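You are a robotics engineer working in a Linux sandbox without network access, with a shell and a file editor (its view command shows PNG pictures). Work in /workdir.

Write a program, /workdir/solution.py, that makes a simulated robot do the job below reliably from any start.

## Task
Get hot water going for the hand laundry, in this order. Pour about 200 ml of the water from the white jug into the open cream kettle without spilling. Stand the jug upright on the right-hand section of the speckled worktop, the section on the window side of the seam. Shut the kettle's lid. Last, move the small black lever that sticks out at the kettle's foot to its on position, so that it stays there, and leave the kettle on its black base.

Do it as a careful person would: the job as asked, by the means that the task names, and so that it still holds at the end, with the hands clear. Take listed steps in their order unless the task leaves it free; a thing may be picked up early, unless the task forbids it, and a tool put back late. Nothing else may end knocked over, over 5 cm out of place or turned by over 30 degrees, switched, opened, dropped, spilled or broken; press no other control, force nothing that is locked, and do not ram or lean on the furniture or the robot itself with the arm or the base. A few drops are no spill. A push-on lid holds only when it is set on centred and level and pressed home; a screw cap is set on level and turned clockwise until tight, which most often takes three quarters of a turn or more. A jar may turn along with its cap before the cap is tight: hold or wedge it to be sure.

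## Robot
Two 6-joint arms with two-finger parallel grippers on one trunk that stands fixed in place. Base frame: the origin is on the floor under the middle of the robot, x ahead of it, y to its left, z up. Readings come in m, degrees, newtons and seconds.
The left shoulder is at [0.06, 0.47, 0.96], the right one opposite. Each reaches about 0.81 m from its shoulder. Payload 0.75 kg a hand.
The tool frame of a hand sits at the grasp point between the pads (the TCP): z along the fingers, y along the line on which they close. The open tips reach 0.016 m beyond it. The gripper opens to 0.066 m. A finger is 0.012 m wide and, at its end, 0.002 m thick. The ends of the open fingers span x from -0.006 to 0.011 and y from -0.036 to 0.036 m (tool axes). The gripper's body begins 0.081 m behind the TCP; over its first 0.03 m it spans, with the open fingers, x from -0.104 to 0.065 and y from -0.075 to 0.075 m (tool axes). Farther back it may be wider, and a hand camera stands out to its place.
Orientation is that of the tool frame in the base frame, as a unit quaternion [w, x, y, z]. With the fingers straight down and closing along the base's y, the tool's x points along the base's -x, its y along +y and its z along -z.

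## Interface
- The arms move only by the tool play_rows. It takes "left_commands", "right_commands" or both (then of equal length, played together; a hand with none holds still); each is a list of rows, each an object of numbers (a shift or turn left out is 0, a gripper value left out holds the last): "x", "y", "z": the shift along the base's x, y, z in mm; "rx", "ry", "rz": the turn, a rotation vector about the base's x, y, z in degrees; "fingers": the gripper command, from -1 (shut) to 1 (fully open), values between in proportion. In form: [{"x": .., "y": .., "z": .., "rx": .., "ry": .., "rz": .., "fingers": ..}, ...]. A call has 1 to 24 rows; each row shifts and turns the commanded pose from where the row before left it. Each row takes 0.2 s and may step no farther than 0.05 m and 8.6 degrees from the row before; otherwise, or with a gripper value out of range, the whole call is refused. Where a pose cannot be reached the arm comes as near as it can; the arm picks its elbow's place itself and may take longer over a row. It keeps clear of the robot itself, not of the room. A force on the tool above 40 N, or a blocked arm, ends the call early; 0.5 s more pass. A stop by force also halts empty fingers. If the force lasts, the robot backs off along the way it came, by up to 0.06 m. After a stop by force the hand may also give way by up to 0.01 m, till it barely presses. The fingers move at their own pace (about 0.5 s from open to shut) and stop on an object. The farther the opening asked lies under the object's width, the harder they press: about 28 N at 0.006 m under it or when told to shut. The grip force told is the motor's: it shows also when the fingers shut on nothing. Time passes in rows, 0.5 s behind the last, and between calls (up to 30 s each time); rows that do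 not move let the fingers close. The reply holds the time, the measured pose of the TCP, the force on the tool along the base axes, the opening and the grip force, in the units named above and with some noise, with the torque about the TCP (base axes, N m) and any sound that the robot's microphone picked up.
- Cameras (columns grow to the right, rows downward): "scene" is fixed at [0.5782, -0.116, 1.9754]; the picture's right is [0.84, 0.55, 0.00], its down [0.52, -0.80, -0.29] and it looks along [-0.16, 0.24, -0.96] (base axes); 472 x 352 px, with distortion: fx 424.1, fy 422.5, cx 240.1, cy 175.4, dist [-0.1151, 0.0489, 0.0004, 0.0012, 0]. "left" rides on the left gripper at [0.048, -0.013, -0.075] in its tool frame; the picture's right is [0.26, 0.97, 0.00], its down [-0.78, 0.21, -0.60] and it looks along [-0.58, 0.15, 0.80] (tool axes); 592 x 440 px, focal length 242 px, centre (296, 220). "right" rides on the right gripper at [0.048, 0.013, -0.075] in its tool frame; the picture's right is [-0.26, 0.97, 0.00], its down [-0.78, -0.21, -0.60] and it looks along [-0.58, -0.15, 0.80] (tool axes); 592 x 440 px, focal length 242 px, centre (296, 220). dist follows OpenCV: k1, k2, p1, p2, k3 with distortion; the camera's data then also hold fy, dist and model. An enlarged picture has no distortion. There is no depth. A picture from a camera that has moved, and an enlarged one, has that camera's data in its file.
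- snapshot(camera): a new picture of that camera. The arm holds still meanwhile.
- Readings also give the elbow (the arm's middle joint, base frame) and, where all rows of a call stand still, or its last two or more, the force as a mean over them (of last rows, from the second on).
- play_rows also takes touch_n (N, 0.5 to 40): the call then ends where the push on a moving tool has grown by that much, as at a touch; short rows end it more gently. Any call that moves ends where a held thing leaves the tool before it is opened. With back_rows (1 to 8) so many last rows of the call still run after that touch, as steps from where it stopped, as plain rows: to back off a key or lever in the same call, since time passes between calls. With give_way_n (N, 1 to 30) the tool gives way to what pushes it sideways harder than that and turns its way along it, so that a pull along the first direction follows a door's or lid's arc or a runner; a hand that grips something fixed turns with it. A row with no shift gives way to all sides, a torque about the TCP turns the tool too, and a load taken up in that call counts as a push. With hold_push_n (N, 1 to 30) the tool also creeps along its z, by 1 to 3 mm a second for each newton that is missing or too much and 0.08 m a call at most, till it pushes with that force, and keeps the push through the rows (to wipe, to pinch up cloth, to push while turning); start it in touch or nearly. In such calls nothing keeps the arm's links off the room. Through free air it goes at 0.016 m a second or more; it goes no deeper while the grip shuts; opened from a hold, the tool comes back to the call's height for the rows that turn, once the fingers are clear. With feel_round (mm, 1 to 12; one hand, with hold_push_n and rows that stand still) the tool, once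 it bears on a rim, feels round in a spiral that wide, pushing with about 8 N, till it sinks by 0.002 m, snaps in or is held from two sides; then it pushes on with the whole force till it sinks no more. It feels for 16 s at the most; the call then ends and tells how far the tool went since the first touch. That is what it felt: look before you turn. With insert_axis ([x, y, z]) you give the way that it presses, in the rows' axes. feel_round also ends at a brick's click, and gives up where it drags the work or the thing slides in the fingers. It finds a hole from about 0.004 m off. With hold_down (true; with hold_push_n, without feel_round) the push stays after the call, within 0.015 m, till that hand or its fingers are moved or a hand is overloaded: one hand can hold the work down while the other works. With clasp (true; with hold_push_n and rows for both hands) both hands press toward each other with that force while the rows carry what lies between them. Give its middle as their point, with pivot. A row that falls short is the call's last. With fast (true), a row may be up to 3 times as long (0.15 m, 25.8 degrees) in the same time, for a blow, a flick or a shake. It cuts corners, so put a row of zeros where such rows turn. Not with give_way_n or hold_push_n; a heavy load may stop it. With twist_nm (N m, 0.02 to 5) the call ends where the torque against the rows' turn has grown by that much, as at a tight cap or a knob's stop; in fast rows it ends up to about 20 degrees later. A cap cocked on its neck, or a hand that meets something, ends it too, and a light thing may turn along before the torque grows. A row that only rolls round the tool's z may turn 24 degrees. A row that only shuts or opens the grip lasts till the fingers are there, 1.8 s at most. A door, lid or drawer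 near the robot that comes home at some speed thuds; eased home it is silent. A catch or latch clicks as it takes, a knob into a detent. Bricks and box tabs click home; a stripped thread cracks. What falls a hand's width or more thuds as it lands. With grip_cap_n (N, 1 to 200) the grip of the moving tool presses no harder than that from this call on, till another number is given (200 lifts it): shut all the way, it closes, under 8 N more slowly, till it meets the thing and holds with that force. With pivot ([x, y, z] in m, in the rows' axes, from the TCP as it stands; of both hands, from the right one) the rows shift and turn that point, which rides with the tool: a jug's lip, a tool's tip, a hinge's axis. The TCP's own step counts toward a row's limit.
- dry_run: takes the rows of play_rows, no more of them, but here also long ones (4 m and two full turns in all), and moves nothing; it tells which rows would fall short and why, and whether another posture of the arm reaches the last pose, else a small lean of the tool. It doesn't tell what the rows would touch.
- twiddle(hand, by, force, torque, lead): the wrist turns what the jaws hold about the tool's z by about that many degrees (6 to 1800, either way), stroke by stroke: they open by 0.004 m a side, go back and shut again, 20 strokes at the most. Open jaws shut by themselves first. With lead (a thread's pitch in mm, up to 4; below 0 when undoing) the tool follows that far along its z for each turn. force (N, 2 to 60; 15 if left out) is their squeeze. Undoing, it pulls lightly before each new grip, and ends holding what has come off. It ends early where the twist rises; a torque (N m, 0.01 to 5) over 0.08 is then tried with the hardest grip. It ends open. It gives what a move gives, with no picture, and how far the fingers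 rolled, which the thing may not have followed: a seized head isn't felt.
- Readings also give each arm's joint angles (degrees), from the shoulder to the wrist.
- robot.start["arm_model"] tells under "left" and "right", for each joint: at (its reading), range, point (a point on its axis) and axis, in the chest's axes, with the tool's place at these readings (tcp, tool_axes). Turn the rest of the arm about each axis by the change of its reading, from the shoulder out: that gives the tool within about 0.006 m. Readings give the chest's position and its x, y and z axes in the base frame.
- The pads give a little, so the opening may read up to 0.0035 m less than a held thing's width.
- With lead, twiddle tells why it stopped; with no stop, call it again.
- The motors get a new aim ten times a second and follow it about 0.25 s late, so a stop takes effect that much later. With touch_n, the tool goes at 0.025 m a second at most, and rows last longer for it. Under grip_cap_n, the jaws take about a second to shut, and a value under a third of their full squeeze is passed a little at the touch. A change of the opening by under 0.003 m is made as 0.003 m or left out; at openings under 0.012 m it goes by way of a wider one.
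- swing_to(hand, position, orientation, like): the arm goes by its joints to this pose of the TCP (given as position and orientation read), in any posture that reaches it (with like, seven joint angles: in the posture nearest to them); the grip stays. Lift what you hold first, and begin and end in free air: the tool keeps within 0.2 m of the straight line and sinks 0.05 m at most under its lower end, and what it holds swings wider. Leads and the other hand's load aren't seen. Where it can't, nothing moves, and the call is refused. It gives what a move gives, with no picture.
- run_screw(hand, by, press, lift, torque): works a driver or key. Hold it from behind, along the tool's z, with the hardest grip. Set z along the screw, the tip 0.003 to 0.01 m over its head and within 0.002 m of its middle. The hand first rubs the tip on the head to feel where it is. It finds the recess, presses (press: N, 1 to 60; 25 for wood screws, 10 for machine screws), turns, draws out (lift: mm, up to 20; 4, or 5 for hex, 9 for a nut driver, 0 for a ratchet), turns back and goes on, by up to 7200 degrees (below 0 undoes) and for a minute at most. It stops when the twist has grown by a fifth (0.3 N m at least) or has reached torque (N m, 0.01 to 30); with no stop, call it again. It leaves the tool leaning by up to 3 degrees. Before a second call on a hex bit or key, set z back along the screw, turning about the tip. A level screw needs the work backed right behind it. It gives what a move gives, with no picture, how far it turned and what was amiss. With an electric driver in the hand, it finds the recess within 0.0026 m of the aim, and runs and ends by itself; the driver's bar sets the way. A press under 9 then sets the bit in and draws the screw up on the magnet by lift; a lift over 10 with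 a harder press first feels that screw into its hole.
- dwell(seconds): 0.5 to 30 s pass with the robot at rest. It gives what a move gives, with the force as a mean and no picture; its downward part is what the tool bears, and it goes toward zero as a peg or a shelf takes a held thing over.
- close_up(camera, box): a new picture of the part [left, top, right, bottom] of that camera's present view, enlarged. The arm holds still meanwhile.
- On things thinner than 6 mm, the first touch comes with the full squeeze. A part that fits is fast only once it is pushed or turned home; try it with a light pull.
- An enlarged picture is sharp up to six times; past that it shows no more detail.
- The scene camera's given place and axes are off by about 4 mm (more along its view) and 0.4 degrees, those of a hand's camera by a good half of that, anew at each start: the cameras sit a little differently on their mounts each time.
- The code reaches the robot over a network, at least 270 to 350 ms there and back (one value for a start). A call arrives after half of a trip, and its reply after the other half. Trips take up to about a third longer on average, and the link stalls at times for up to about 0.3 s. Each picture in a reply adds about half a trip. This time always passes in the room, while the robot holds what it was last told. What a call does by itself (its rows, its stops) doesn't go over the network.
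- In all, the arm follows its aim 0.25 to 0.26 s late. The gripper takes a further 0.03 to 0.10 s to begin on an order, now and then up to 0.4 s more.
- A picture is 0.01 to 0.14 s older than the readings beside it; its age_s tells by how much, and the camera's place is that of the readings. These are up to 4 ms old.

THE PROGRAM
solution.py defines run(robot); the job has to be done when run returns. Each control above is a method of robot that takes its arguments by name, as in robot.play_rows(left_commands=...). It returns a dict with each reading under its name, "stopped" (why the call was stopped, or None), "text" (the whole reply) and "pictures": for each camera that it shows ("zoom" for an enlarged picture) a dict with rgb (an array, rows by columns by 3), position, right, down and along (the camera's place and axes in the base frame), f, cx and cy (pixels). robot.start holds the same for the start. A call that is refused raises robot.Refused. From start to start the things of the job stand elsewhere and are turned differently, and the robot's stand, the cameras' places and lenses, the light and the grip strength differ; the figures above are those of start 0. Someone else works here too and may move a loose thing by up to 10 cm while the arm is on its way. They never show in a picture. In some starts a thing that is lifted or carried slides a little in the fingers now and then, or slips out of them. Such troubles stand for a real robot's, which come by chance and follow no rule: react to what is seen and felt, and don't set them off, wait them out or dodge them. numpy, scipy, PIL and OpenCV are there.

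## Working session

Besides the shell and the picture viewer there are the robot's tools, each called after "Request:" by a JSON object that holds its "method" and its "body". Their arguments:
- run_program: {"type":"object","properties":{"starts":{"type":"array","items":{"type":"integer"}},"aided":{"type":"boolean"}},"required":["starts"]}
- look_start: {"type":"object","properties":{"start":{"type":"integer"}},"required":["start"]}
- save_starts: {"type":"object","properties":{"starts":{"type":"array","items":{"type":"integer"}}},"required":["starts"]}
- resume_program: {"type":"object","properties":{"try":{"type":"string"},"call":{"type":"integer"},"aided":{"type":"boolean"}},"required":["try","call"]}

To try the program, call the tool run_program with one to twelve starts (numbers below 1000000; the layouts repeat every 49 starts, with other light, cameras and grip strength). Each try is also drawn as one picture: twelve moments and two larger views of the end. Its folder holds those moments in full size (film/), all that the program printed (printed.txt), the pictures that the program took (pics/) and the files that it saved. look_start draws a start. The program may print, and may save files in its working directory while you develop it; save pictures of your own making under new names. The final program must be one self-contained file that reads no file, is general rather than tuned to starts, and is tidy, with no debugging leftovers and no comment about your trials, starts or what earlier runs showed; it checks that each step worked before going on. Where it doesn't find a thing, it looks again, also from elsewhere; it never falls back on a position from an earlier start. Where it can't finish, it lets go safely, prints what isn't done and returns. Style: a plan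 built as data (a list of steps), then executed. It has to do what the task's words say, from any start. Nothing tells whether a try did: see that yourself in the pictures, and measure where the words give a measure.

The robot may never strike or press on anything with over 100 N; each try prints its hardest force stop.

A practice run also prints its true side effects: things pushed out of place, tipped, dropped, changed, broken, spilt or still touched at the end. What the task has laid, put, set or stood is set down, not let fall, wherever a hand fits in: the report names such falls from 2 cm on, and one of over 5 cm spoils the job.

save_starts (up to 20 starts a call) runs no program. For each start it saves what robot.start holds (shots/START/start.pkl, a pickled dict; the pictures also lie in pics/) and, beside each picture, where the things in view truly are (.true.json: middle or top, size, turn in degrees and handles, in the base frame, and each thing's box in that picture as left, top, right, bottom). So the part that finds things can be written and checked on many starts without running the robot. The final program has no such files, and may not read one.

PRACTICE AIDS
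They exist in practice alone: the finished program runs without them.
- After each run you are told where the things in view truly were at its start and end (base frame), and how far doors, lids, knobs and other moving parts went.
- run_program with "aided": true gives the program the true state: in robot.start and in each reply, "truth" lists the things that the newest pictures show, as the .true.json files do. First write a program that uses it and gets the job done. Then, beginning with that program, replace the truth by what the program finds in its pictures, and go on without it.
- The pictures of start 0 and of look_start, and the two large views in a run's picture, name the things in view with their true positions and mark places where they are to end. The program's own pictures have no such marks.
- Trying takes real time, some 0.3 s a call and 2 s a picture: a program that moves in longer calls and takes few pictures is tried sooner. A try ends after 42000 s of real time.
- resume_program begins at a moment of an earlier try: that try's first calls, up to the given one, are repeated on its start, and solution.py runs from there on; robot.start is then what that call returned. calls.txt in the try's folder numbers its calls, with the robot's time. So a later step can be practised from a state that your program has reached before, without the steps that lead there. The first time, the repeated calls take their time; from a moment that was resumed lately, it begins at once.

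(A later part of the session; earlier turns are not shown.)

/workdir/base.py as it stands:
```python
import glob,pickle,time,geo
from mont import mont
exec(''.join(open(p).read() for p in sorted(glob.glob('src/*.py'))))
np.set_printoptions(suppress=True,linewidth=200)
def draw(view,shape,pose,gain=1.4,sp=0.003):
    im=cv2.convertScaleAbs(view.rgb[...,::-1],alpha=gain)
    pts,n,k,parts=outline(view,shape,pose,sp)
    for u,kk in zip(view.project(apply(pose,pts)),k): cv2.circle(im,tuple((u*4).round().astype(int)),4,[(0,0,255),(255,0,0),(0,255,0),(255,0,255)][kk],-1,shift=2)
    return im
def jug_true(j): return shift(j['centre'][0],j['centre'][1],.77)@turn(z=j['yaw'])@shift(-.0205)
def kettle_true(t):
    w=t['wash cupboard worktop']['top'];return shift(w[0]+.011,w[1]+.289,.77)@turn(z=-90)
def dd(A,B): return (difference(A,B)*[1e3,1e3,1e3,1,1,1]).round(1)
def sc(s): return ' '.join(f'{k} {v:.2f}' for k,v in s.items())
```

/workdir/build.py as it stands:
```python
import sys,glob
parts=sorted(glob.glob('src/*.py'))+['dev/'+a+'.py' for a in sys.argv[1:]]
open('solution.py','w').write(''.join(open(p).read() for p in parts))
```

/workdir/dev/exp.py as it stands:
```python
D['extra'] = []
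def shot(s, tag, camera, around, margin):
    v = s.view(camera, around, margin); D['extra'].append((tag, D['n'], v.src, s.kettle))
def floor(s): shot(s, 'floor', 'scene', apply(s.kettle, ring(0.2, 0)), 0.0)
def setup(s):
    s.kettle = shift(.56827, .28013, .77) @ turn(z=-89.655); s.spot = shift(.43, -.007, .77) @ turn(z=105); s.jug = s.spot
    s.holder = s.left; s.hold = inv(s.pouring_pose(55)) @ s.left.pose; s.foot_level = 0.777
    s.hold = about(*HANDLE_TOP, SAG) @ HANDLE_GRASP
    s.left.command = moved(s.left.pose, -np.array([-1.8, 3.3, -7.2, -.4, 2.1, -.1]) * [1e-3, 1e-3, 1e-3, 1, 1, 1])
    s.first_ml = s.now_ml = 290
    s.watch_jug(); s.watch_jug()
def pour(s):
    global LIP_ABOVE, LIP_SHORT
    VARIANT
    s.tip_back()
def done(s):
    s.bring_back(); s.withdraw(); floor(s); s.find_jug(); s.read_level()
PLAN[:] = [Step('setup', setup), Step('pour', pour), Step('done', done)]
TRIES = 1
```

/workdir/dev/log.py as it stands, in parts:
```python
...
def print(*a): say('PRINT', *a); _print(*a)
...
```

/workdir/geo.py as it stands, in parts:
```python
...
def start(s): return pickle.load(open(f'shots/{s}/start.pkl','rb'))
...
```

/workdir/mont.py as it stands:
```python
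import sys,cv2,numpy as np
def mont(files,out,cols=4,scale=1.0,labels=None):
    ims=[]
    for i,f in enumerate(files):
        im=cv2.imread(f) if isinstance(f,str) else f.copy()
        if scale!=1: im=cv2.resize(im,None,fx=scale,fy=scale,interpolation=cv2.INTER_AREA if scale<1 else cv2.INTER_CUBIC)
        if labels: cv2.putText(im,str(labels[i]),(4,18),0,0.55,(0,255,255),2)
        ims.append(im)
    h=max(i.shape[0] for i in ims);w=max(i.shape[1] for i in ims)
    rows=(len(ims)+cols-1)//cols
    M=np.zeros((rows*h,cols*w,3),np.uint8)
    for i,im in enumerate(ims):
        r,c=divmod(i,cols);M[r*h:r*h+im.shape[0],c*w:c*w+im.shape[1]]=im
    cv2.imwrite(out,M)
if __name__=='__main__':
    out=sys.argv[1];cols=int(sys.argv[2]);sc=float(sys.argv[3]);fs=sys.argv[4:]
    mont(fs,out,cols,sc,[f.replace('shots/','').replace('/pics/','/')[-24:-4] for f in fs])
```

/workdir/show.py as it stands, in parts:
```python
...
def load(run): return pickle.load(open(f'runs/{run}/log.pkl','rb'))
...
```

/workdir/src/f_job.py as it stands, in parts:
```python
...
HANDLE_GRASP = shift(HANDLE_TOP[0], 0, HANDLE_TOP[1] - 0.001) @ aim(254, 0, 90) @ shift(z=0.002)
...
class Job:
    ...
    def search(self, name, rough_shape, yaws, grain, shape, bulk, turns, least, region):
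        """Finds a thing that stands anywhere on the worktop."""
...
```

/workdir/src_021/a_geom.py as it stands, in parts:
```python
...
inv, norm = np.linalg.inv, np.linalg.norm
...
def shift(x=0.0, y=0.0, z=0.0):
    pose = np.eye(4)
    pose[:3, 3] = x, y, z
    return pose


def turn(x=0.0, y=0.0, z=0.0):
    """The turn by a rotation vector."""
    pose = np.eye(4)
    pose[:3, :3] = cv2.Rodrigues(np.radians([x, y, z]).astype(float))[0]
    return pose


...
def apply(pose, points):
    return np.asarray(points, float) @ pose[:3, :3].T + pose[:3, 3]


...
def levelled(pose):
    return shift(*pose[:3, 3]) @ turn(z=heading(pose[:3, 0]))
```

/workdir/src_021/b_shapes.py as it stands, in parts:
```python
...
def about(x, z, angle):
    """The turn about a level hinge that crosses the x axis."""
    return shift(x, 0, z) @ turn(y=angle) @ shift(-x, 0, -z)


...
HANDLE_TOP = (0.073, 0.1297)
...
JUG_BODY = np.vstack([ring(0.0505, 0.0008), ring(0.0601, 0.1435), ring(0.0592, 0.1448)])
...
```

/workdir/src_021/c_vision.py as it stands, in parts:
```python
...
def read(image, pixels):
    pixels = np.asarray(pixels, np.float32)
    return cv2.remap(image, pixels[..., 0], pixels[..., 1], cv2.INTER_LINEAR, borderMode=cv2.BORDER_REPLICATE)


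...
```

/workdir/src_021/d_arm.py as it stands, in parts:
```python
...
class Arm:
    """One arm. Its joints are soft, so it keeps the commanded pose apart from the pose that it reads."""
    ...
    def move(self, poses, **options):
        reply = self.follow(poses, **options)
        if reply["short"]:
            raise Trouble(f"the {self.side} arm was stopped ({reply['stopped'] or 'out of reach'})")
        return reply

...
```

View /workdir/v/a.png

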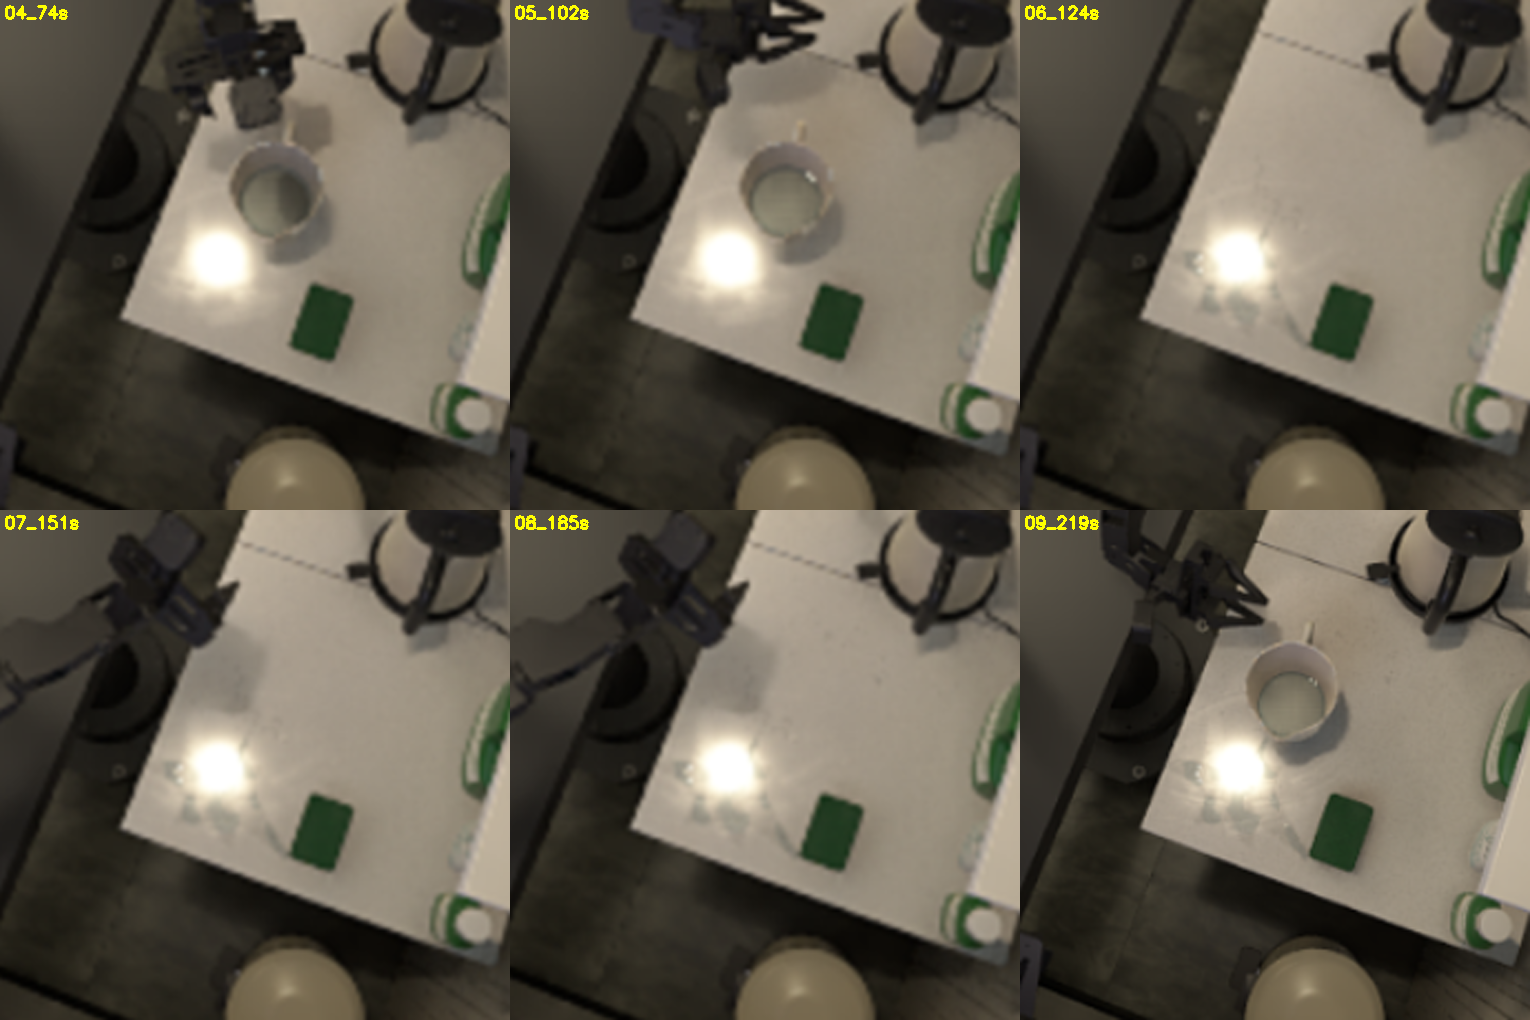

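```bash
cd /workdir && cat > t37.py <<'E'
import re,glob,sys
for f in sorted(glob.glob('runs/01[5-9]_*/dev.txt')+glob.glob('runs/02*_*/dev.txt')):
    L=open(f).read().split('\n')
    for i,l in enumerate(L):
        if "['take_jug']" in l and 'seized' in L[i-1]:
            g=lambda m:re.search(r"p \[\s*(-?\d+)\.\s+(-?\d+)\.\s+(-?\d+)\.\] lag \[([^\]]*)\] F \[([^\]]*)\] w ([\d.]+)",m)
            a,b=g(L[i-1]),g(l)
            pre=[g(m) for m in L[i-4:i-1] if g(m)]
            w=next((m for m in L[i:] if ' watch ' in m),'')
            h=next((m for m in L[i:] if 'match held' in m),'')
            ws=[float(g(m)[6])*1e3 for m in L[i:i+45] if g(m) and ' l p ' in m and ('tip' in m or 'carry' in m)]
            tr=re.search(r"\(\[.*",L[i-1])
            print(f.split('/')[1].ljust(12),f"w {float(a[6])*1e3:.1f}->{float(b[6])*1e3:.1f} ({min(ws or [0]):.1f}-{max(ws or [0]):.1f}) dz {int(b[3])-int(a[3])} lag0 {a[4].split()[2]}", 'tilt',w.split()[2] if w else '', h[h.find('['):h.find(']')+1], tr[0][22:] if tr else '')
E
python t37.py; grep -n "HANDLE_TOP\|def about" -A1 src/b_shapes.py | head -30
```

```text
015_start0   w 8.2->7.8 (7.3-7.8) dz 43 lag0 0.6 tilt 2.7   111.0, 1, [0.769, 0.919])
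015_start5   w 7.3->7.3 (6.3-7.3) dz 41 lag0 0.2 tilt 4.7   107.0, 4, [0.769, 0.925])
018_start1   w 8.5->7.8 (7.4-7.8) dz 34 lag0 -2.1 tilt 26.5 [11.1 -1.6  5.5  2.2 -0.2 -0.6] ], 76.0, 0, [0.77, 0.916])
018_start15  w 8.5->8.3 (6.0-7.6) dz 35 lag0 -4.6 tilt 26.9 [-2.4 19.  -5.2  1.5  0.8 -0.2] ], 104.0, 1, [0.77, 0.918])
018_start21  w 10.4->10.0 (8.0-10.0) dz 36 lag0 -4.3 tilt 28.9 [-6.7 13.  -6.3  5.  -0.3 -2. ] ], 116.0, 1, [0.769, 0.919])
018_start25  w 7.7->7.5 (6.0-6.5) dz 41 lag0 -3.6 tilt 26.9 [-3.3 11.2 -0.5  3.1  0.3 -0.8] 98.0, 3, [0.769, 0.922])
018_start26  w 8.3->8.3 (8.1-8.3) dz 38 lag0 -8.4 tilt 27.3 [-7.5 -0.2  6.1  1.9  2.4  0.2] , 112.0, 4, [0.769, 0.924])
018_start3   w 8.2->7.7 (7.2-7.7) dz 35 lag0 0.6 tilt 24.4 [ 0.9  5.8  3.3 -0.1  0.   0. ] ], 109.0, 0, [0.77, 0.915])
018_start4   w 6.9->6.7 (6.3-6.7) dz 40 lag0 -2. tilt 24.7 [-15.5 -14.3   2.3   0.3  -1.6  -0.7] ], 95.0, 0, [0.77, 0.916])
018_start6   w 7.2->7.2 (6.8-7.2) dz 41 lag0 -8.7 tilt 26.7 [-6.9 -1.8  4.9  2.8 -0.  -0.7] , 101.0, 5, [0.768, 0.929])
019_start10  w 8.5->7.8 (7.3-7.8) dz 35 lag0 -1.2 tilt 26.4 [-13.   13.8   0.8   2.1   0.6  -0.4] ], 79.0, 0, [0.77, 0.915])
019_start11  w 8.2->7.6 (7.1-7.6) dz 40 lag0 1. tilt 25.5 [11.9  8.4  9.6  1.3 -0.3 -0.5] ], 101.0, 0, [0.77, 0.916])
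019_start13  w 8.6->7.9 (7.6-7.9) dz 43 lag0 -0.6 tilt 27.0 [10.7 13.3  7.9  2.5  1.2 -0.2] , 104.0, 0, [0.77, 0.915])
019_start14  w 8.4->7.7 (6.0-7.7) dz 35 lag0 -2.2 tilt 25.8 [-4.8 12.3  8.2  1.   1.7  0.3] ], 101.0, 1, [0.77, 0.917])
019_start16  w 7.7->7.5 (7.0-7.5) dz 40 lag0 -1.7 tilt 25.0 [ 2.6 -5.9  3.   0.4  0.9  0.2] ], 116.0, 1, [0.77, 0.918])
019_start17  w 8.0->7.3 (6.3-7.3) dz 39 lag0 -0.3 tilt 26.5 [-2.5  0.1  6.1  3.2 -1.  -1.6] ], 95.0, 0, [0.77, 0.916])
019_start19  w 8.2->7.7 (6.1-7.7) dz 42 lag0 -2.9 tilt 25.9 [-8.9 13.7  9.4  0.8  0.8  0. ] , 111.0, 0, [0.77, 0.916])
019_start20  w 10.3->9.9 (8.1-9.9) dz 40 lag0 -6.8 tilt 29.5 [16.8 17.  16.3  5.   2.2 -0.7] ], 113.0, 0, [0.77, 0.915])
019_start8   w 8.0->7.3 (5.9-6.3) dz 39 lag0 3.4 tilt 26.5 [ 0.7 -0.8 16.   3.6 -0.7 -0.9] ], 101.0, 0, [0.77, 0.915])
019_start9   w 7.8->7.4 (6.0-7.4) dz 39 lag0 -1.5 tilt 26.5 [-0.3  8.6  8.   2.3  0.6 -0.3] , 89.0, 1, [0.77, 0.917])
020_start12  w 9.2->8.6 (8.1-8.6) dz 39 lag0 1.4 tilt 26.8 [18.9  9.2  1.4  3.3 -0.  -1. ] ], 106.0, 0, [0.77, 0.916])
020_start18  w 8.5->8.3 (6.3-8.3) dz 37 lag0 -1.4 tilt 26.6 [-26.7 -11.4  -6.6   1.1   1.9   0.4] ], 92.0, 0, [0.77, 0.916])
020_start20  w 9.7->8.6 (8.1-8.6) dz 42 lag0 1.9 tilt 26.2 [ 6.8  9.5 -1.5  1.5  1.1 -0. ] ], 107.0, 0, [0.77, 0.916])
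020_start22  w 8.0->7.5 (6.0-7.5) dz 37 lag0 -0.7 tilt 26.1 [-1.6  1.   8.6  2.3 -0.5 -0.6] ], 106.0, 1, [0.77, 0.917])
020_start23  w 8.6->8.0 (6.0-6.0) dz 40 lag0 -2.4 tilt 27.6 [15.6 15.   7.9  5.6 -3.8 -3. ] ], 93.0, 0, [0.77, 0.916])
020_start24  w 8.7->8.0 (7.6-8.0) dz 40 lag0 0.9 tilt 26.7 [-13.    2.9   4.5   1.9   1.5  -0. ] , 76.0, 1, [0.77, 0.917])
020_start27  w 8.6->8.0 (7.0-8.0) dz 45 lag0 -1.3 tilt 26.5 [-7.3  3.4  6.9  2.1  0.1 -0.5] , 103.0, 0, [0.77, 0.915])
020_start28  w 9.6->8.7 (5.8-7.5) dz 40 lag0 -2.3 tilt 26.5 [ 4.4 12.3  5.7  3.8 -1.5 -1.5] ], 99.0, 1, [0.77, 0.917])
020_start29  w 8.4->7.9 (6.8-7.9) dz 42 lag0 -0.9 tilt 25.1 [-6.9 -9.1  7.4  0.4  0.9  0.2] , 104.0, 1, [0.77, 0.917])
020_start30  w 8.3->7.6 (6.1-7.6) dz 43 lag0 -0.9 tilt 25.8 [-8.8  0.3  1.8  2.  -0.2 -0.6] , 103.0, 0, [0.77, 0.916])
020_start31  w 8.7->8.1 (7.8-8.1) dz 36 lag0 3.7 tilt 25.4 [-13.5  -5.4   3.3  -0.9   2.4   1.4] ], 115.0, 0, [0.77, 0.915])
020_start8   w 8.4->7.3 (5.6-6.6) dz 39 lag0 4.9 tilt 26.5 [-4.3  8.2  5.9  2.   0.6 -0.3] , 104.0, 0, [0.77, 0.915])
021_start0   w 10.1->8.5 (8.2-8.5) dz 42 lag0 -0.9 tilt 25.3 [ 0.6  3.3  3.9  1.2 -0.7 -0.6] , 109.0, 1, [0.77, 0.917])
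021_start2   w 8.6->7.9 (7.0-7.9) dz 52 lag0 12.4 tilt 25.0 [18.8 -7.2  6.9  2.6 -2.5 -1.5] ], 73.0, 0, [0.77, 0.915])
021_start24  w 8.4->8.0 (7.2-8.0) dz 40 lag0 -2.3 tilt 26.4 [-9.7 -4.8  4.   1.2  1.4  0.2] , 109.0, 0, [0.77, 0.916])
021_start32  w 8.1->7.8 (6.2-7.8) dz 34 lag0 -1.2 tilt 25.1 [-14.6  -6.9   1.9  -1.1   1.5   0.7] , 115.0, 0, [0.77, 0.916])
021_start33  w 7.8->7.6 (7.0-7.6) dz 37 lag0 -17.8 tilt 25.2 [-3.8  0.7  1.9  0.3  0.8  0.2] ], 118.0, 1, [0.77, 0.919])
021_start34  w 8.6->7.9 (7.3-7.9) dz 43 lag0 0.8 tilt 25.6 [ 9.8  6.2  4.3  1.4 -0.3 -0.7] ], 92.0, 0, [0.77, 0.916])
021_start35  w 7.2->7.0 (6.5-7.2) dz 38 lag0 -22.1 tilt 26.3 [11.1  3.9  4.3  2.7 -0.1 -0.9] ], 115.0, 1, [0.77, 0.917])
021_start36  w 8.0->7.6 (7.0-7.6) dz 37 lag0 1.8 tilt 26.5 [-16.4   0.4  -1.8   0.4   2.6   0.9] ], 104.0, 0, [0.77, 0.916])
021_start37  w 8.4->8.4 (6.0-7.8) dz 39 lag0 -18.8 tilt 25.7 [-6.6 -7.3  7.3  0.7  0.2 -0.2] , 115.0, 1, [0.77, 0.918])
021_start38  w 8.3->7.8 (6.0-7.8) dz 39 lag0 -1.2 tilt 25.8 [10.2  7.5  7.4  1.8 -0.  -0.5] ], 89.0, 1, [0.77, 0.918])
021_start39  w 8.6->8.3 (7.8-8.3) dz 43 lag0 4. tilt 27.4 [ 9.7 16.1  5.4  3.3  0.8 -0.7] , 111.0, 0, [0.77, 0.915])
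021_start5   w 8.0->7.3 (6.9-7.1) dz 51 lag0 8.9 tilt 26.8 [-12.6  -1.6   9.8   1.3   1.   -0. ] , 110.0, 1, [0.77, 0.917])
022_start0   w 9.8->8.5 (8.2-8.5) dz 43 lag0 -0.9 tilt 25.7 [ 0.3  4.4  5.6  1.5  0.  -0.5] , 109.0, 1, [0.77, 0.917])
022_start17  w 8.0->7.3 (5.9-7.3) dz 36 lag0 -0.5 tilt 27.0 [20.5  7.  12.9  4.8 -3.  -2.8] ], 88.0, 0, [0.77, 0.916])
022_start2   w 8.9->10.6 (10.1-10.3) dz 42 lag0 0.2 tilt 33.3 [ 8.  14.7  1.9 10.   1.9 -2.4] ], 95.0, 0, [0.77, 0.916])
022_start21  w 9.6->9.6 (7.0-9.6) dz 36 lag0 -2.3 tilt 28.4 [-9.3  7.   5.2  2.7  2.1  0.1] ], 108.0, 0, [0.77, 0.916])
022_start32  w 7.8->7.6 (5.9-7.6) dz 35 lag0 -0.3 tilt 26.1 [-19.   -1.2  -4.8   0.4   1.7   0.5] ], 86.0, 0, [0.77, 0.916])
022_start33  w 7.8->7.6 (7.0-7.6) dz 37 lag0 -1.1 tilt 25.8 [-3.6  2.2  2.9  1.   0.9  0. ] ], 105.0, 2, [0.77, 0.919])
022_start35  w 7.4->7.2 (7.0-7.2) dz 40 lag0 -20.6 tilt 26.4 [10.4  4.1  4.8  2.4  0.5 -0.5] ], 115.0, 1, [0.77, 0.917])
022_start35  w 7.2->7.0 (7.0-7.0) dz 41 lag0 1.7 tilt 25.5 [17.5 -0.2  7.3  1.9 -1.2 -1.1] ], 94.0, 0, [0.77, 0.915])
022_start36  w 8.0->7.6 (7.4-7.6) dz 37 lag0 -0.6 tilt 26.7 [-17.2   0.   -2.7   0.1   2.8   1.1] , 100.0, 0, [0.77, 0.916])
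022_start36  w 8.4->7.6 (7.2-7.6) dz 36 lag0 0.1 tilt 26.9 [-16.7  -1.3  -1.6   0.4   2.3   0.8] ], 107.0, 0, [0.77, 0.915])
022_start37  w 8.8->8.6 (6.8-7.6) dz 41 lag0 -3.2 tilt 28.1 [-1.2  8.   7.2  4.3  0.5 -1.6] , 108.0, 0, [0.77, 0.916])
022_start39  w 8.6->8.1 (7.5-8.1) dz 44 lag0 -1.6 tilt 27.6 [ 8.6 21.   7.5  3.4  1.4 -0.4] 107.0, 0, [0.77, 0.916])
022_start39  w 8.6->8.3 (9.6-10.9) dz 45 lag0 1.4 tilt 38.8 [ 3.8 38.9  8.  14.6  2.1 -5.5] , 91.0, 0, [0.77, 0.915])
022_start5   w 8.2->7.6 (6.1-7.6) dz 41 lag0 -1. tilt 26.4 [-13.8  -3.9   8.7   1.2   1.1   0. ] 98.0, 1, [0.77, 0.917])
022_start8   w 8.4->7.3 (5.9-7.3) dz 38 lag0 0.8 tilt 26.2 [-0.9  7.6  3.   0.9  1.4  0.2] ], 100.0, 0, [0.77, 0.915])
29:def about(x, z, angle):
30-    """The turn about a level hinge that crosses the x axis."""
--
44:HANDLE_TOP = (0.073, 0.1297)
45-JUG_SPOUT = np.vstack([JUG_RIM[SPOUT > 0.01], ring(0.055, 0.095)[SPOUT > 0.01]])
```

```bash
cd /workdir && cat src/b_shapes.py
```

```text
# ---------------------------------------------------------------- shapes of the things
# Each has its origin on the worktop under the body's axis and its x axis toward the handle.

DARK, PALE = "dark", "pale"
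ROUND = np.radians(np.arange(0, 360, 5.0))


def ring(radius, z, x=0.0):
    return np.c_[x + radius * np.cos(ROUND), radius * np.sin(ROUND), np.full(len(ROUND), z)]


def ball(x, z, radius):
    k = np.arange(80) + 0.5
    height, spin = 1 - k / 40, k * 2.39996
    wide = np.sqrt(1 - height ** 2)
    return np.array([x, 0, z]) + radius * np.c_[wide * np.cos(spin), wide * np.sin(spin), height]


def tube(line, radius):
    return [np.vstack([ball(*a, radius), ball(*b, radius)]) for a, b in zip(line, line[1:])]


def block(xs, ys, zs):
    return np.array([[x, y, z] for x in xs for y in ys for z in zs])


def about(x, z, angle):
    """The turn about a level hinge that crosses the x axis."""
    return shift(x, 0, z) @ turn(y=angle) @ shift(-x, 0, -z)


FINGER = np.vstack([block((-0.006, 0.010), (-0.001, 0.004), (0.017,)),
                    block((-0.018, 0.014), (-0.001, 0.030), (-0.025,)),
                    block((-0.030, 0.022), (0.002, 0.050), (-0.035, -0.07))])
GRIPPER = [block((-0.106, -0.05), (-0.027, 0.027), (-0.125, -0.08)), block((-0.05, 0.03), (-0.045, 0.045), (-0.12, -0.07)),
           block((-0.02, 0.018), (-0.035, 0.035), (-0.07, 0.0))]

JUG_HEIGHT, JUG_RADIUS, JUG_LIP = 0.145, 0.0588, (-0.070, 0.0, 0.145)
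JUG_FLOOR, JUG_FLOOR_RADIUS, JUG_FLARE, JUG_POURING_RADIUS = 0.0035, 0.0478, 0.066, 0.0615
SPOUT = np.cos(np.minimum(np.abs(ROUND - np.pi) / np.radians(32), 1) * np.pi / 2) ** 2
JUG_RIM = ring(JUG_RADIUS + 0.0111 * SPOUT, 0.1445)
HANDLE_TOP = (0.073, 0.1297)
JUG_SPOUT = np.vstack([JUG_RIM[SPOUT > 0.01], ring(0.055, 0.095)[SPOUT > 0.01]])
JUG_BODY = np.vstack([ring(0.0505, 0.0008), ring(0.0601, 0.1435), ring(0.0592, 0.1448)])
JUG_HANDLE = tube([(0.0645, 0.1297), (0.0806, 0.1297), (0.0899, 0.1258), (0.0938, 0.1165),
                   (0.0903, 0.053), (0.0866, 0.044), (0.0775, 0.0402), (0.059, 0.0402)], 0.0054)


def jug_shape(eye):
    """The jug as seen from eye: its convex pieces from back to front, and the bright line of its rim."""
    handle = [("handle", PALE, piece) for piece in JUG_HANDLE]
    trunk = [("body", None, JUG_SPOUT), ("body", PALE, JUG_BODY)]
    mouth = [("mouth", None, JUG_RIM * [1.05, 1.05, 1])] if eye[2] > JUG_HEIGHT + 0.01 else []
    pieces = handle + trunk + mouth if eye[0] < 0.05 else trunk + handle + mouth
    return pieces, JUG_RIM if mouth else None


def held_jug_shape(eye):
    """The jug from the side, without the top of its handle, which the hand hides."""
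    handle = [("handle", PALE, piece) for piece in JUG_HANDLE[3:]]
    mouth = [("mouth", PALE, JUG_RIM * [1.02, 1.02, 1])] if eye[2] > JUG_HEIGHT else []
    return handle + [("body", None, JUG_SPOUT), ("body", PALE, JUG_BODY)] + mouth, None


def round_jug_shape(eye):
    """What the jug shows whichever way it is turned."""
    return [("body", PALE, JUG_BODY), ("mouth", None, ring(0.062, 0.1445))], ring(JUG_RADIUS, 0.1445)


KETTLE_HEIGHT, LID_HINGE, LID_OPEN = 0.212, (0.061, 0.215), 82.0
LEVER_SIDE, LEVER_HINGE, LEVER_ON = -60.0, (0.0726, 0.038), 14.0
KETTLE_BASE = np.vstack([ring(0.090, 0.0), ring(0.0895, 0.0248)])
KETTLE_MOUTH = ring(0.0593, KETTLE_HEIGHT)
KETTLE_BODY = np.vstack([ring(0.0796, 0.0334), KETTLE_MOUTH])
KETTLE_SPOUT = np.array([[x, side * y, KETTLE_HEIGHT] for side in (-1, 1)
                         for x, y in ((-0.0434, 0.0323), (-0.0765, 0.0112), (-0.0805, 0.001))])
KETTLE_HANDLE = tube([(0.066, 0.1974), (0.0978, 0.1974), (0.1155, 0.19), (0.1229, 0.1723),
                      (0.1265, 0.085), (0.1191, 0.0673), (0.1014, 0.0599), (0.08, 0.0599)], 0.0112)
LID = np.maximum(np.vstack([ring(0.0579, 0.2118, -0.0011), ring(0.0579, 0.2185, -0.0011),
                            ring(0.03, 0.225, -0.0011)]), [-0.0457, -1, -1])
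KNOB = np.vstack([ring(0.0116, 0.2367, -0.0145), ring(0.0116, 0.2407, -0.0145), ring(0.008, 0.2437, -0.0145)])
STEM = block((0.078, 0.098), (-0.004, 0.004), (0.035, 0.040))
PADDLE = block((0.0974, 0.1267), (-0.0128, 0.0128), (0.0365, 0.0395))
GAUGE = np.array([apply(turn(z=side), [radius, 0, z]) for side in (-113, -103, -93)
                  for radius, z in ((0.0778, 0.051), (0.0654, 0.161))])


def kettle_shape(lid=LID_OPEN, lever=0.0):
    """The kettle's shape with its lid and its lever at these angles."""
    sides = [("handle", DARK, piece) for piece in KETTLE_HANDLE]
    sides += [("lever", DARK, apply(turn(z=LEVER_SIDE) @ about(*LEVER_HINGE, lever), piece)) for piece in (STEM, PADDLE)]
    top = [("lid", DARK, apply(about(*LID_HINGE, lid), piece)) for piece in (LID, KNOB)]

    def shape(eye):
        near = [piece for piece in sides if piece[2].mean(0)[:2] @ eye[:2] > 0]
        far = [piece for piece in sides if piece[2].mean(0)[:2] @ eye[:2] <= 0]
        body = [("body", PALE, KETTLE_BODY)]
        if apply(turn(z=103), eye)[0] > 0.065 + 0.2 * norm(eye):
            body.append(("gauge", DARK, GAUGE))
        if eye[2] > KETTLE_HEIGHT:
            body += [("mouth", DARK, KETTLE_MOUTH), ("mouth", DARK, KETTLE_SPOUT)] + near + top
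        else:
            body = top + body + near
        return [("base", DARK, KETTLE_BASE)] + far + body, None

    return shape


JUG_BULK = np.vstack([JUG_BODY, JUG_RIM] + JUG_HANDLE)
KETTLE_BULK = np.vstack([points for _, _, points in kettle_shape()(UP)[0]])
```

```bash
cd /workdir
python - <<'E'
import pickle
from base import *
L=pickle.load(open('runs/022_start2/log.pkl','rb'))
rows={n:k for n,name,k,r in L['calls']}
open('dev/exp.py','w').write('''
ROWS = %r
def run(robot):
    def tell(tag, r):
        t = robot.snapshot(camera='scene'); j = [x for x in t['truth'] if x['name'] == 'white jug']
        print(tag, r['time'], r['left_position'], r['left_grip_width'], r['left_finger_force'], r['stopped'], [l for l in r['text'].split('\\n') if 'heard' in l], [(x['centre'], x['yaw'], x['tilt'], x['foot_top_z']) for x in j])
    r = robot.play_rows(left_commands=ROWS)
    tell('lift', r)
    robot.close_up(camera='scene', box=[170, 160, 290, 250]); robot.snapshot(camera='left')
    tell('dwell', robot.dwell(seconds=2))
    robot.close_up(camera='scene', box=[170, 160, 290, 250])
''' % rows[54]['left_commands'])
print(rows[54])
E
python build.py exp
```

```text
{'left_commands': [{'x': -0.43081091277225037, 'y': 0.5490332769962861, 'z': 8.844723806035514, 'rx': -0.5143571490381057, 'ry': 0.09437469593927574, 'rz': -0.07424522755805482}, {'x': -0.43081091277225037, 'y': 0.5490332769962861, 'z': 8.844723806035626, 'rx': -0.5143571490381057, 'ry': 0.09437469593927574, 'rz': -0.07424522755805452}, {'x': -0.43081091277225037, 'y': 0.5490332769962861, 'z': 8.844723806035514, 'rx': -0.5143571490381057, 'ry': 0.09437469593927597, 'rz': -0.07424522755805578}, {'x': -0.43081091277219485, 'y': 0.5490332769962845, 'z': 8.844723806035514, 'rx': -0.5143571490381059, 'ry': 0.09437469593927615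, 'rz': -0.07424522755805511}, {'x': -0.43081091277225037, 'y': 0.5490332769962879, 'z': 8.844723806035626, 'rx': -0.5143571490381055, 'ry': 0.09437469593927549, 'rz': -0.07424522755805524}, {'x': -0.43081091277225037, 'y': 0.5490332769962845, 'z': 8.844723806035514, 'rx': -0.5143571490381065, 'ry': 0.0943746959392761, 'rz': -0.07424522755805577}, {'x': -0.43081091277225037, 'y': 0.5490332769962861, 'z': 8.844723806035626, 'rx': -0.5143571490381053, 'ry': 0.09437469593927636, 'rz': -0.07424522755805468}, {'x': -0.43081091277225037, 'y': 0.5490332769962861, 'z': 8.844723806035514, 'rx': -0.5143571490381053, 'ry': 0.09437469593927564, 'rz': -0.07424522755805509}]}
```

Request:
{"method": "resume_program", "body": {"try": "022_start2", "call": 53, "aided": true}}

```text
start 2: the program ran to its end; ended at 123 s after 7 calls; force stops 0; side effects: spilled 3 ml or g; jug is still touched; something was spilt; picture: runs/023_start2/film.png
truly, at the start (base frame, m): white jug middle [0.36, 0.006, 0.843], turned 69.0 degrees; kettle middle [0.57, 0.196, 0.884], turned -90.0 degrees; wash cupboard worktop top [0.559, -0.062, 0.77], turned -90.0 degrees; kettle lid middle [0.571, 0.174, 1.042], turned to 81.8 degrees (shut 0.0, open 82.0); kettle switch middle [0.473, 0.172, 0.808], turned to 0.0 degrees (shut 0.0, open 14.0)
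truly, at the end (base frame, m): white jug middle [0.428, -0.027, 0.873], turned 97.0 degrees; kettle middle [0.57, 0.196, 0.884], turned -90.0 degrees; wash cupboard worktop top [0.559, -0.062, 0.77], turned -90.0 degrees; kettle lid middle [0.571, 0.174, 1.042], turned to 81.8 degrees (shut 0.0, open 82.0); kettle switch middle [0.473, 0.172, 0.808], turned to 0.0 degrees (shut 0.0, open 14.0); sponge middle [0.55, -0.2, 0.786]; kettle base middle [0.57, 0.227, 0.781], turned -90.0 degrees; wash cupboard drawer middle [0.495, -0.062, 0.641], slid to 0.0 (shut 0.0, open 0.415); laundry detergent middle [0.75, 0.0, 0.911], turned -90.0 degrees; lid middle [0.75, 0.0, 1.036], turned -90.0 degrees; shampoo bottle middle [0.75, -0.15, 0.867], turned -98.0 degrees; kettle cord middle [0.748, 0.16, 0.82]; shower gel bottle flip lid middle [0.75, -0.25, 0.95], turned to -0.0 degrees (shut 0.0, open 150.0); shower gel bottle middle [0.75, -0.25, 0.858], turned -80.0 degrees
truly, parts that move: kettle lid turns from 0 (shut) to 82 (open) degrees: 81.8 at the start, 81.8 to 81.8 on the way, 81.8 at the end; kettle switch turns from 0 (shut) to 14 (open) degrees: 0 at the start, 0 to 0 on the way, 0 at the end; wash cupboard drawer slides from 0 (shut) to 415 (open) mm: 0 at the start, 0 to 0 on the way, 0 at the end; shampoo bottle flip lid turns from 0 (shut) to 150 (open) degrees: -0 at the start, -0 to -0 on the way, -0 at the end; shower gel bottle flip lid turns from 0 (shut) to 150 (open) degrees: -0 at the start, -0 to -0 on the way, -0 at the end
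lift 117.9 [0.4339, 0.0164, 0.9502] 0.0113 27.8 None [] [([0.428, -0.028, 0.874], 96.0, 16, [0.779, 0.969])]
dwell 122.2 [0.4335, 0.0167, 0.9498] 0.0106 29.7 None [] [([0.428, -0.027, 0.873], 97.0, 16, [0.778, 0.968])]
```

```bash
cd /workdir && cat > dev/exp.py <<'E'

def hanging(jug, tilt):
    pose = jug @ about(*HANDLE_TOP, -tilt)
    return shift(z=jug[2, 3] - apply(pose, JUG_BODY)[:, 2].min()) @ pose
def run(robot):
    def tell(tag, r):
        t = robot.snapshot(camera='scene'); j = [x for x in t['truth'] if x['name'] == 'white jug']
        print(tag, r['time'], r['left_position'], r['left_grip_width'], r['left_finger_force'], r['stopped'], [l for l in r['text'].split('\n') if 'heard' in l], [(x['centre'], x['yaw'], x['tilt'], x['foot_top_z']) for x in j])
    robot.start.update(robot.dwell(seconds=0.5))
    arm = Arm(robot, 'left')
    J = levelled(arm.pose @ inv(HANDLE_GRASP)); hold = inv(J) @ arm.pose
    up = shift(z=0.022) @ J
    tell('up', arm.move([up @ hold], step=0.008))
    for ts in ((4, 8, 12), (16, 20, 24), (28, 31, 34)):
        tell(ts, arm.move([hanging(up, t) @ hold for t in ts], step=0.008, angle=3))
    tell('high', arm.move([hanging(shift(z=0.07) @ J, 34) @ hold], step=0.01))
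    robot.close_up(camera='scene', box=[170, 160, 290, 250]); robot.snapshot(camera='left')
    K = shift(0.577, 0.229, 0.77)
    way = [K @ shift(*place) @ turn(z=azimuth) for place, azimuth in (((-0.18, -0.2, 0.08), 110), ((-0.19, -0.04, 0.12), 112), ((-0.18, 0.07, 0.125), 120))]
    for w in way: tell('way', arm.move([hanging(w, 34) @ hold], step=0.018, angle=4))
    tell('dwell', robot.dwell(seconds=2))
    robot.close_up(camera='scene', box=[170, 160, 290, 250])
E
python build.py exp
```

```text
(no output)
```

Request:
{"method": "resume_program", "body": {"try": "022_start2", "call": 53, "aided": true}}

```text
start 2: the program ran to its end; ended at 142 s after 22 calls; force stops 0; side effects: jug tipped; jug is still touched; picture: runs/024_start2/film.png
truly, at the start (base frame, m): white jug middle [0.36, 0.006, 0.843], turned 69.0 degrees; kettle middle [0.57, 0.196, 0.884], turned -90.0 degrees; wash cupboard worktop top [0.559, -0.062, 0.77], turned -90.0 degrees; kettle lid middle [0.571, 0.174, 1.042], turned to 81.8 degrees (shut 0.0, open 82.0); kettle switch middle [0.473, 0.172, 0.808], turned to 0.0 degrees (shut 0.0, open 14.0)
truly, at the end (base frame, m): white jug middle [0.355, 0.344, 0.984], turned 113.0 degrees; kettle middle [0.57, 0.196, 0.884], turned -90.0 degrees; wash cupboard worktop top [0.559, -0.062, 0.77], turned -90.0 degrees; kettle lid middle [0.571, 0.174, 1.042], turned to 81.8 degrees (shut 0.0, open 82.0); kettle switch middle [0.473, 0.172, 0.808], turned to 0.0 degrees (shut 0.0, open 14.0); kettle base middle [0.57, 0.227, 0.781], turned -90.0 degrees; spray bottle middle [0.74, 0.44, 0.905], turned -70.0 degrees
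truly, parts that move: kettle lid turns from 0 (shut) to 82 (open) degrees: 81.8 at the start, 81.8 to 81.8 on the way, 81.8 at the end; kettle switch turns from 0 (shut) to 14 (open) degrees: 0 at the start, 0 to 0 on the way, 0 at the end; wash cupboard drawer slides from 0 (shut) to 415 (open) mm: 0 at the start, 0 to 0 on the way, 0 at the end; shampoo bottle flip lid turns from 0 (shut) to 150 (open) degrees: -0 at the start, -0 to -0 on the way, -0 at the end; shower gel bottle flip lid turns from 0 (shut) to 150 (open) degrees: -0 at the start, -0 to -0 on the way, -0 at the end
up 118.2 [0.4352, 0.013, 0.9119] 0.0086 30.2 None [] [([0.431, -0.041, 0.845], 95.0, 2, [0.77, 0.92])]
(4, 8, 12) 120.8 [0.4352, 0.0112, 0.9328] 0.0086 29.7 None [] [([0.429, -0.03, 0.857], 95.0, 14, [0.766, 0.948])]
(16, 20, 24) 123.4 [0.4353, 0.0132, 0.9469] 0.0084 30.1 None [] [([0.427, -0.012, 0.866], 94.0, 27, [0.764, 0.968])]
(28, 31, 34) 125.8 [0.4355, 0.0128, 0.9519] 0.0084 30.0 None [] [([0.425, 0.001, 0.869], 93.0, 38, [0.761, 0.977])]
high 128.2 [0.4359, 0.012, 0.9853] 0.0084 30.0 None [] [([0.425, 0.003, 0.904], 92.0, 40, [0.795, 1.013])]
way 131.8 [0.3734, 0.0884, 1.0024] 0.0084 29.9 None [] [([0.365, 0.079, 0.92], 103.0, 39, [0.812, 1.028])]
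way 135.2 [0.3596, 0.2472, 1.0545] 0.0084 29.8 None [] [([0.352, 0.237, 0.973], 105.0, 38, [0.865, 1.081])]
way 137.7 [0.3626, 0.3538, 1.0644] 0.0082 29.9 None [] [([0.355, 0.344, 0.984], 113.0, 39, [0.876, 1.091])]
dwell 141.1 [0.3626, 0.3543, 1.0645] 0.0074 30.0 None [] [([0.355, 0.344, 0.984], 113.0, 39, [0.876, 1.091])]
```

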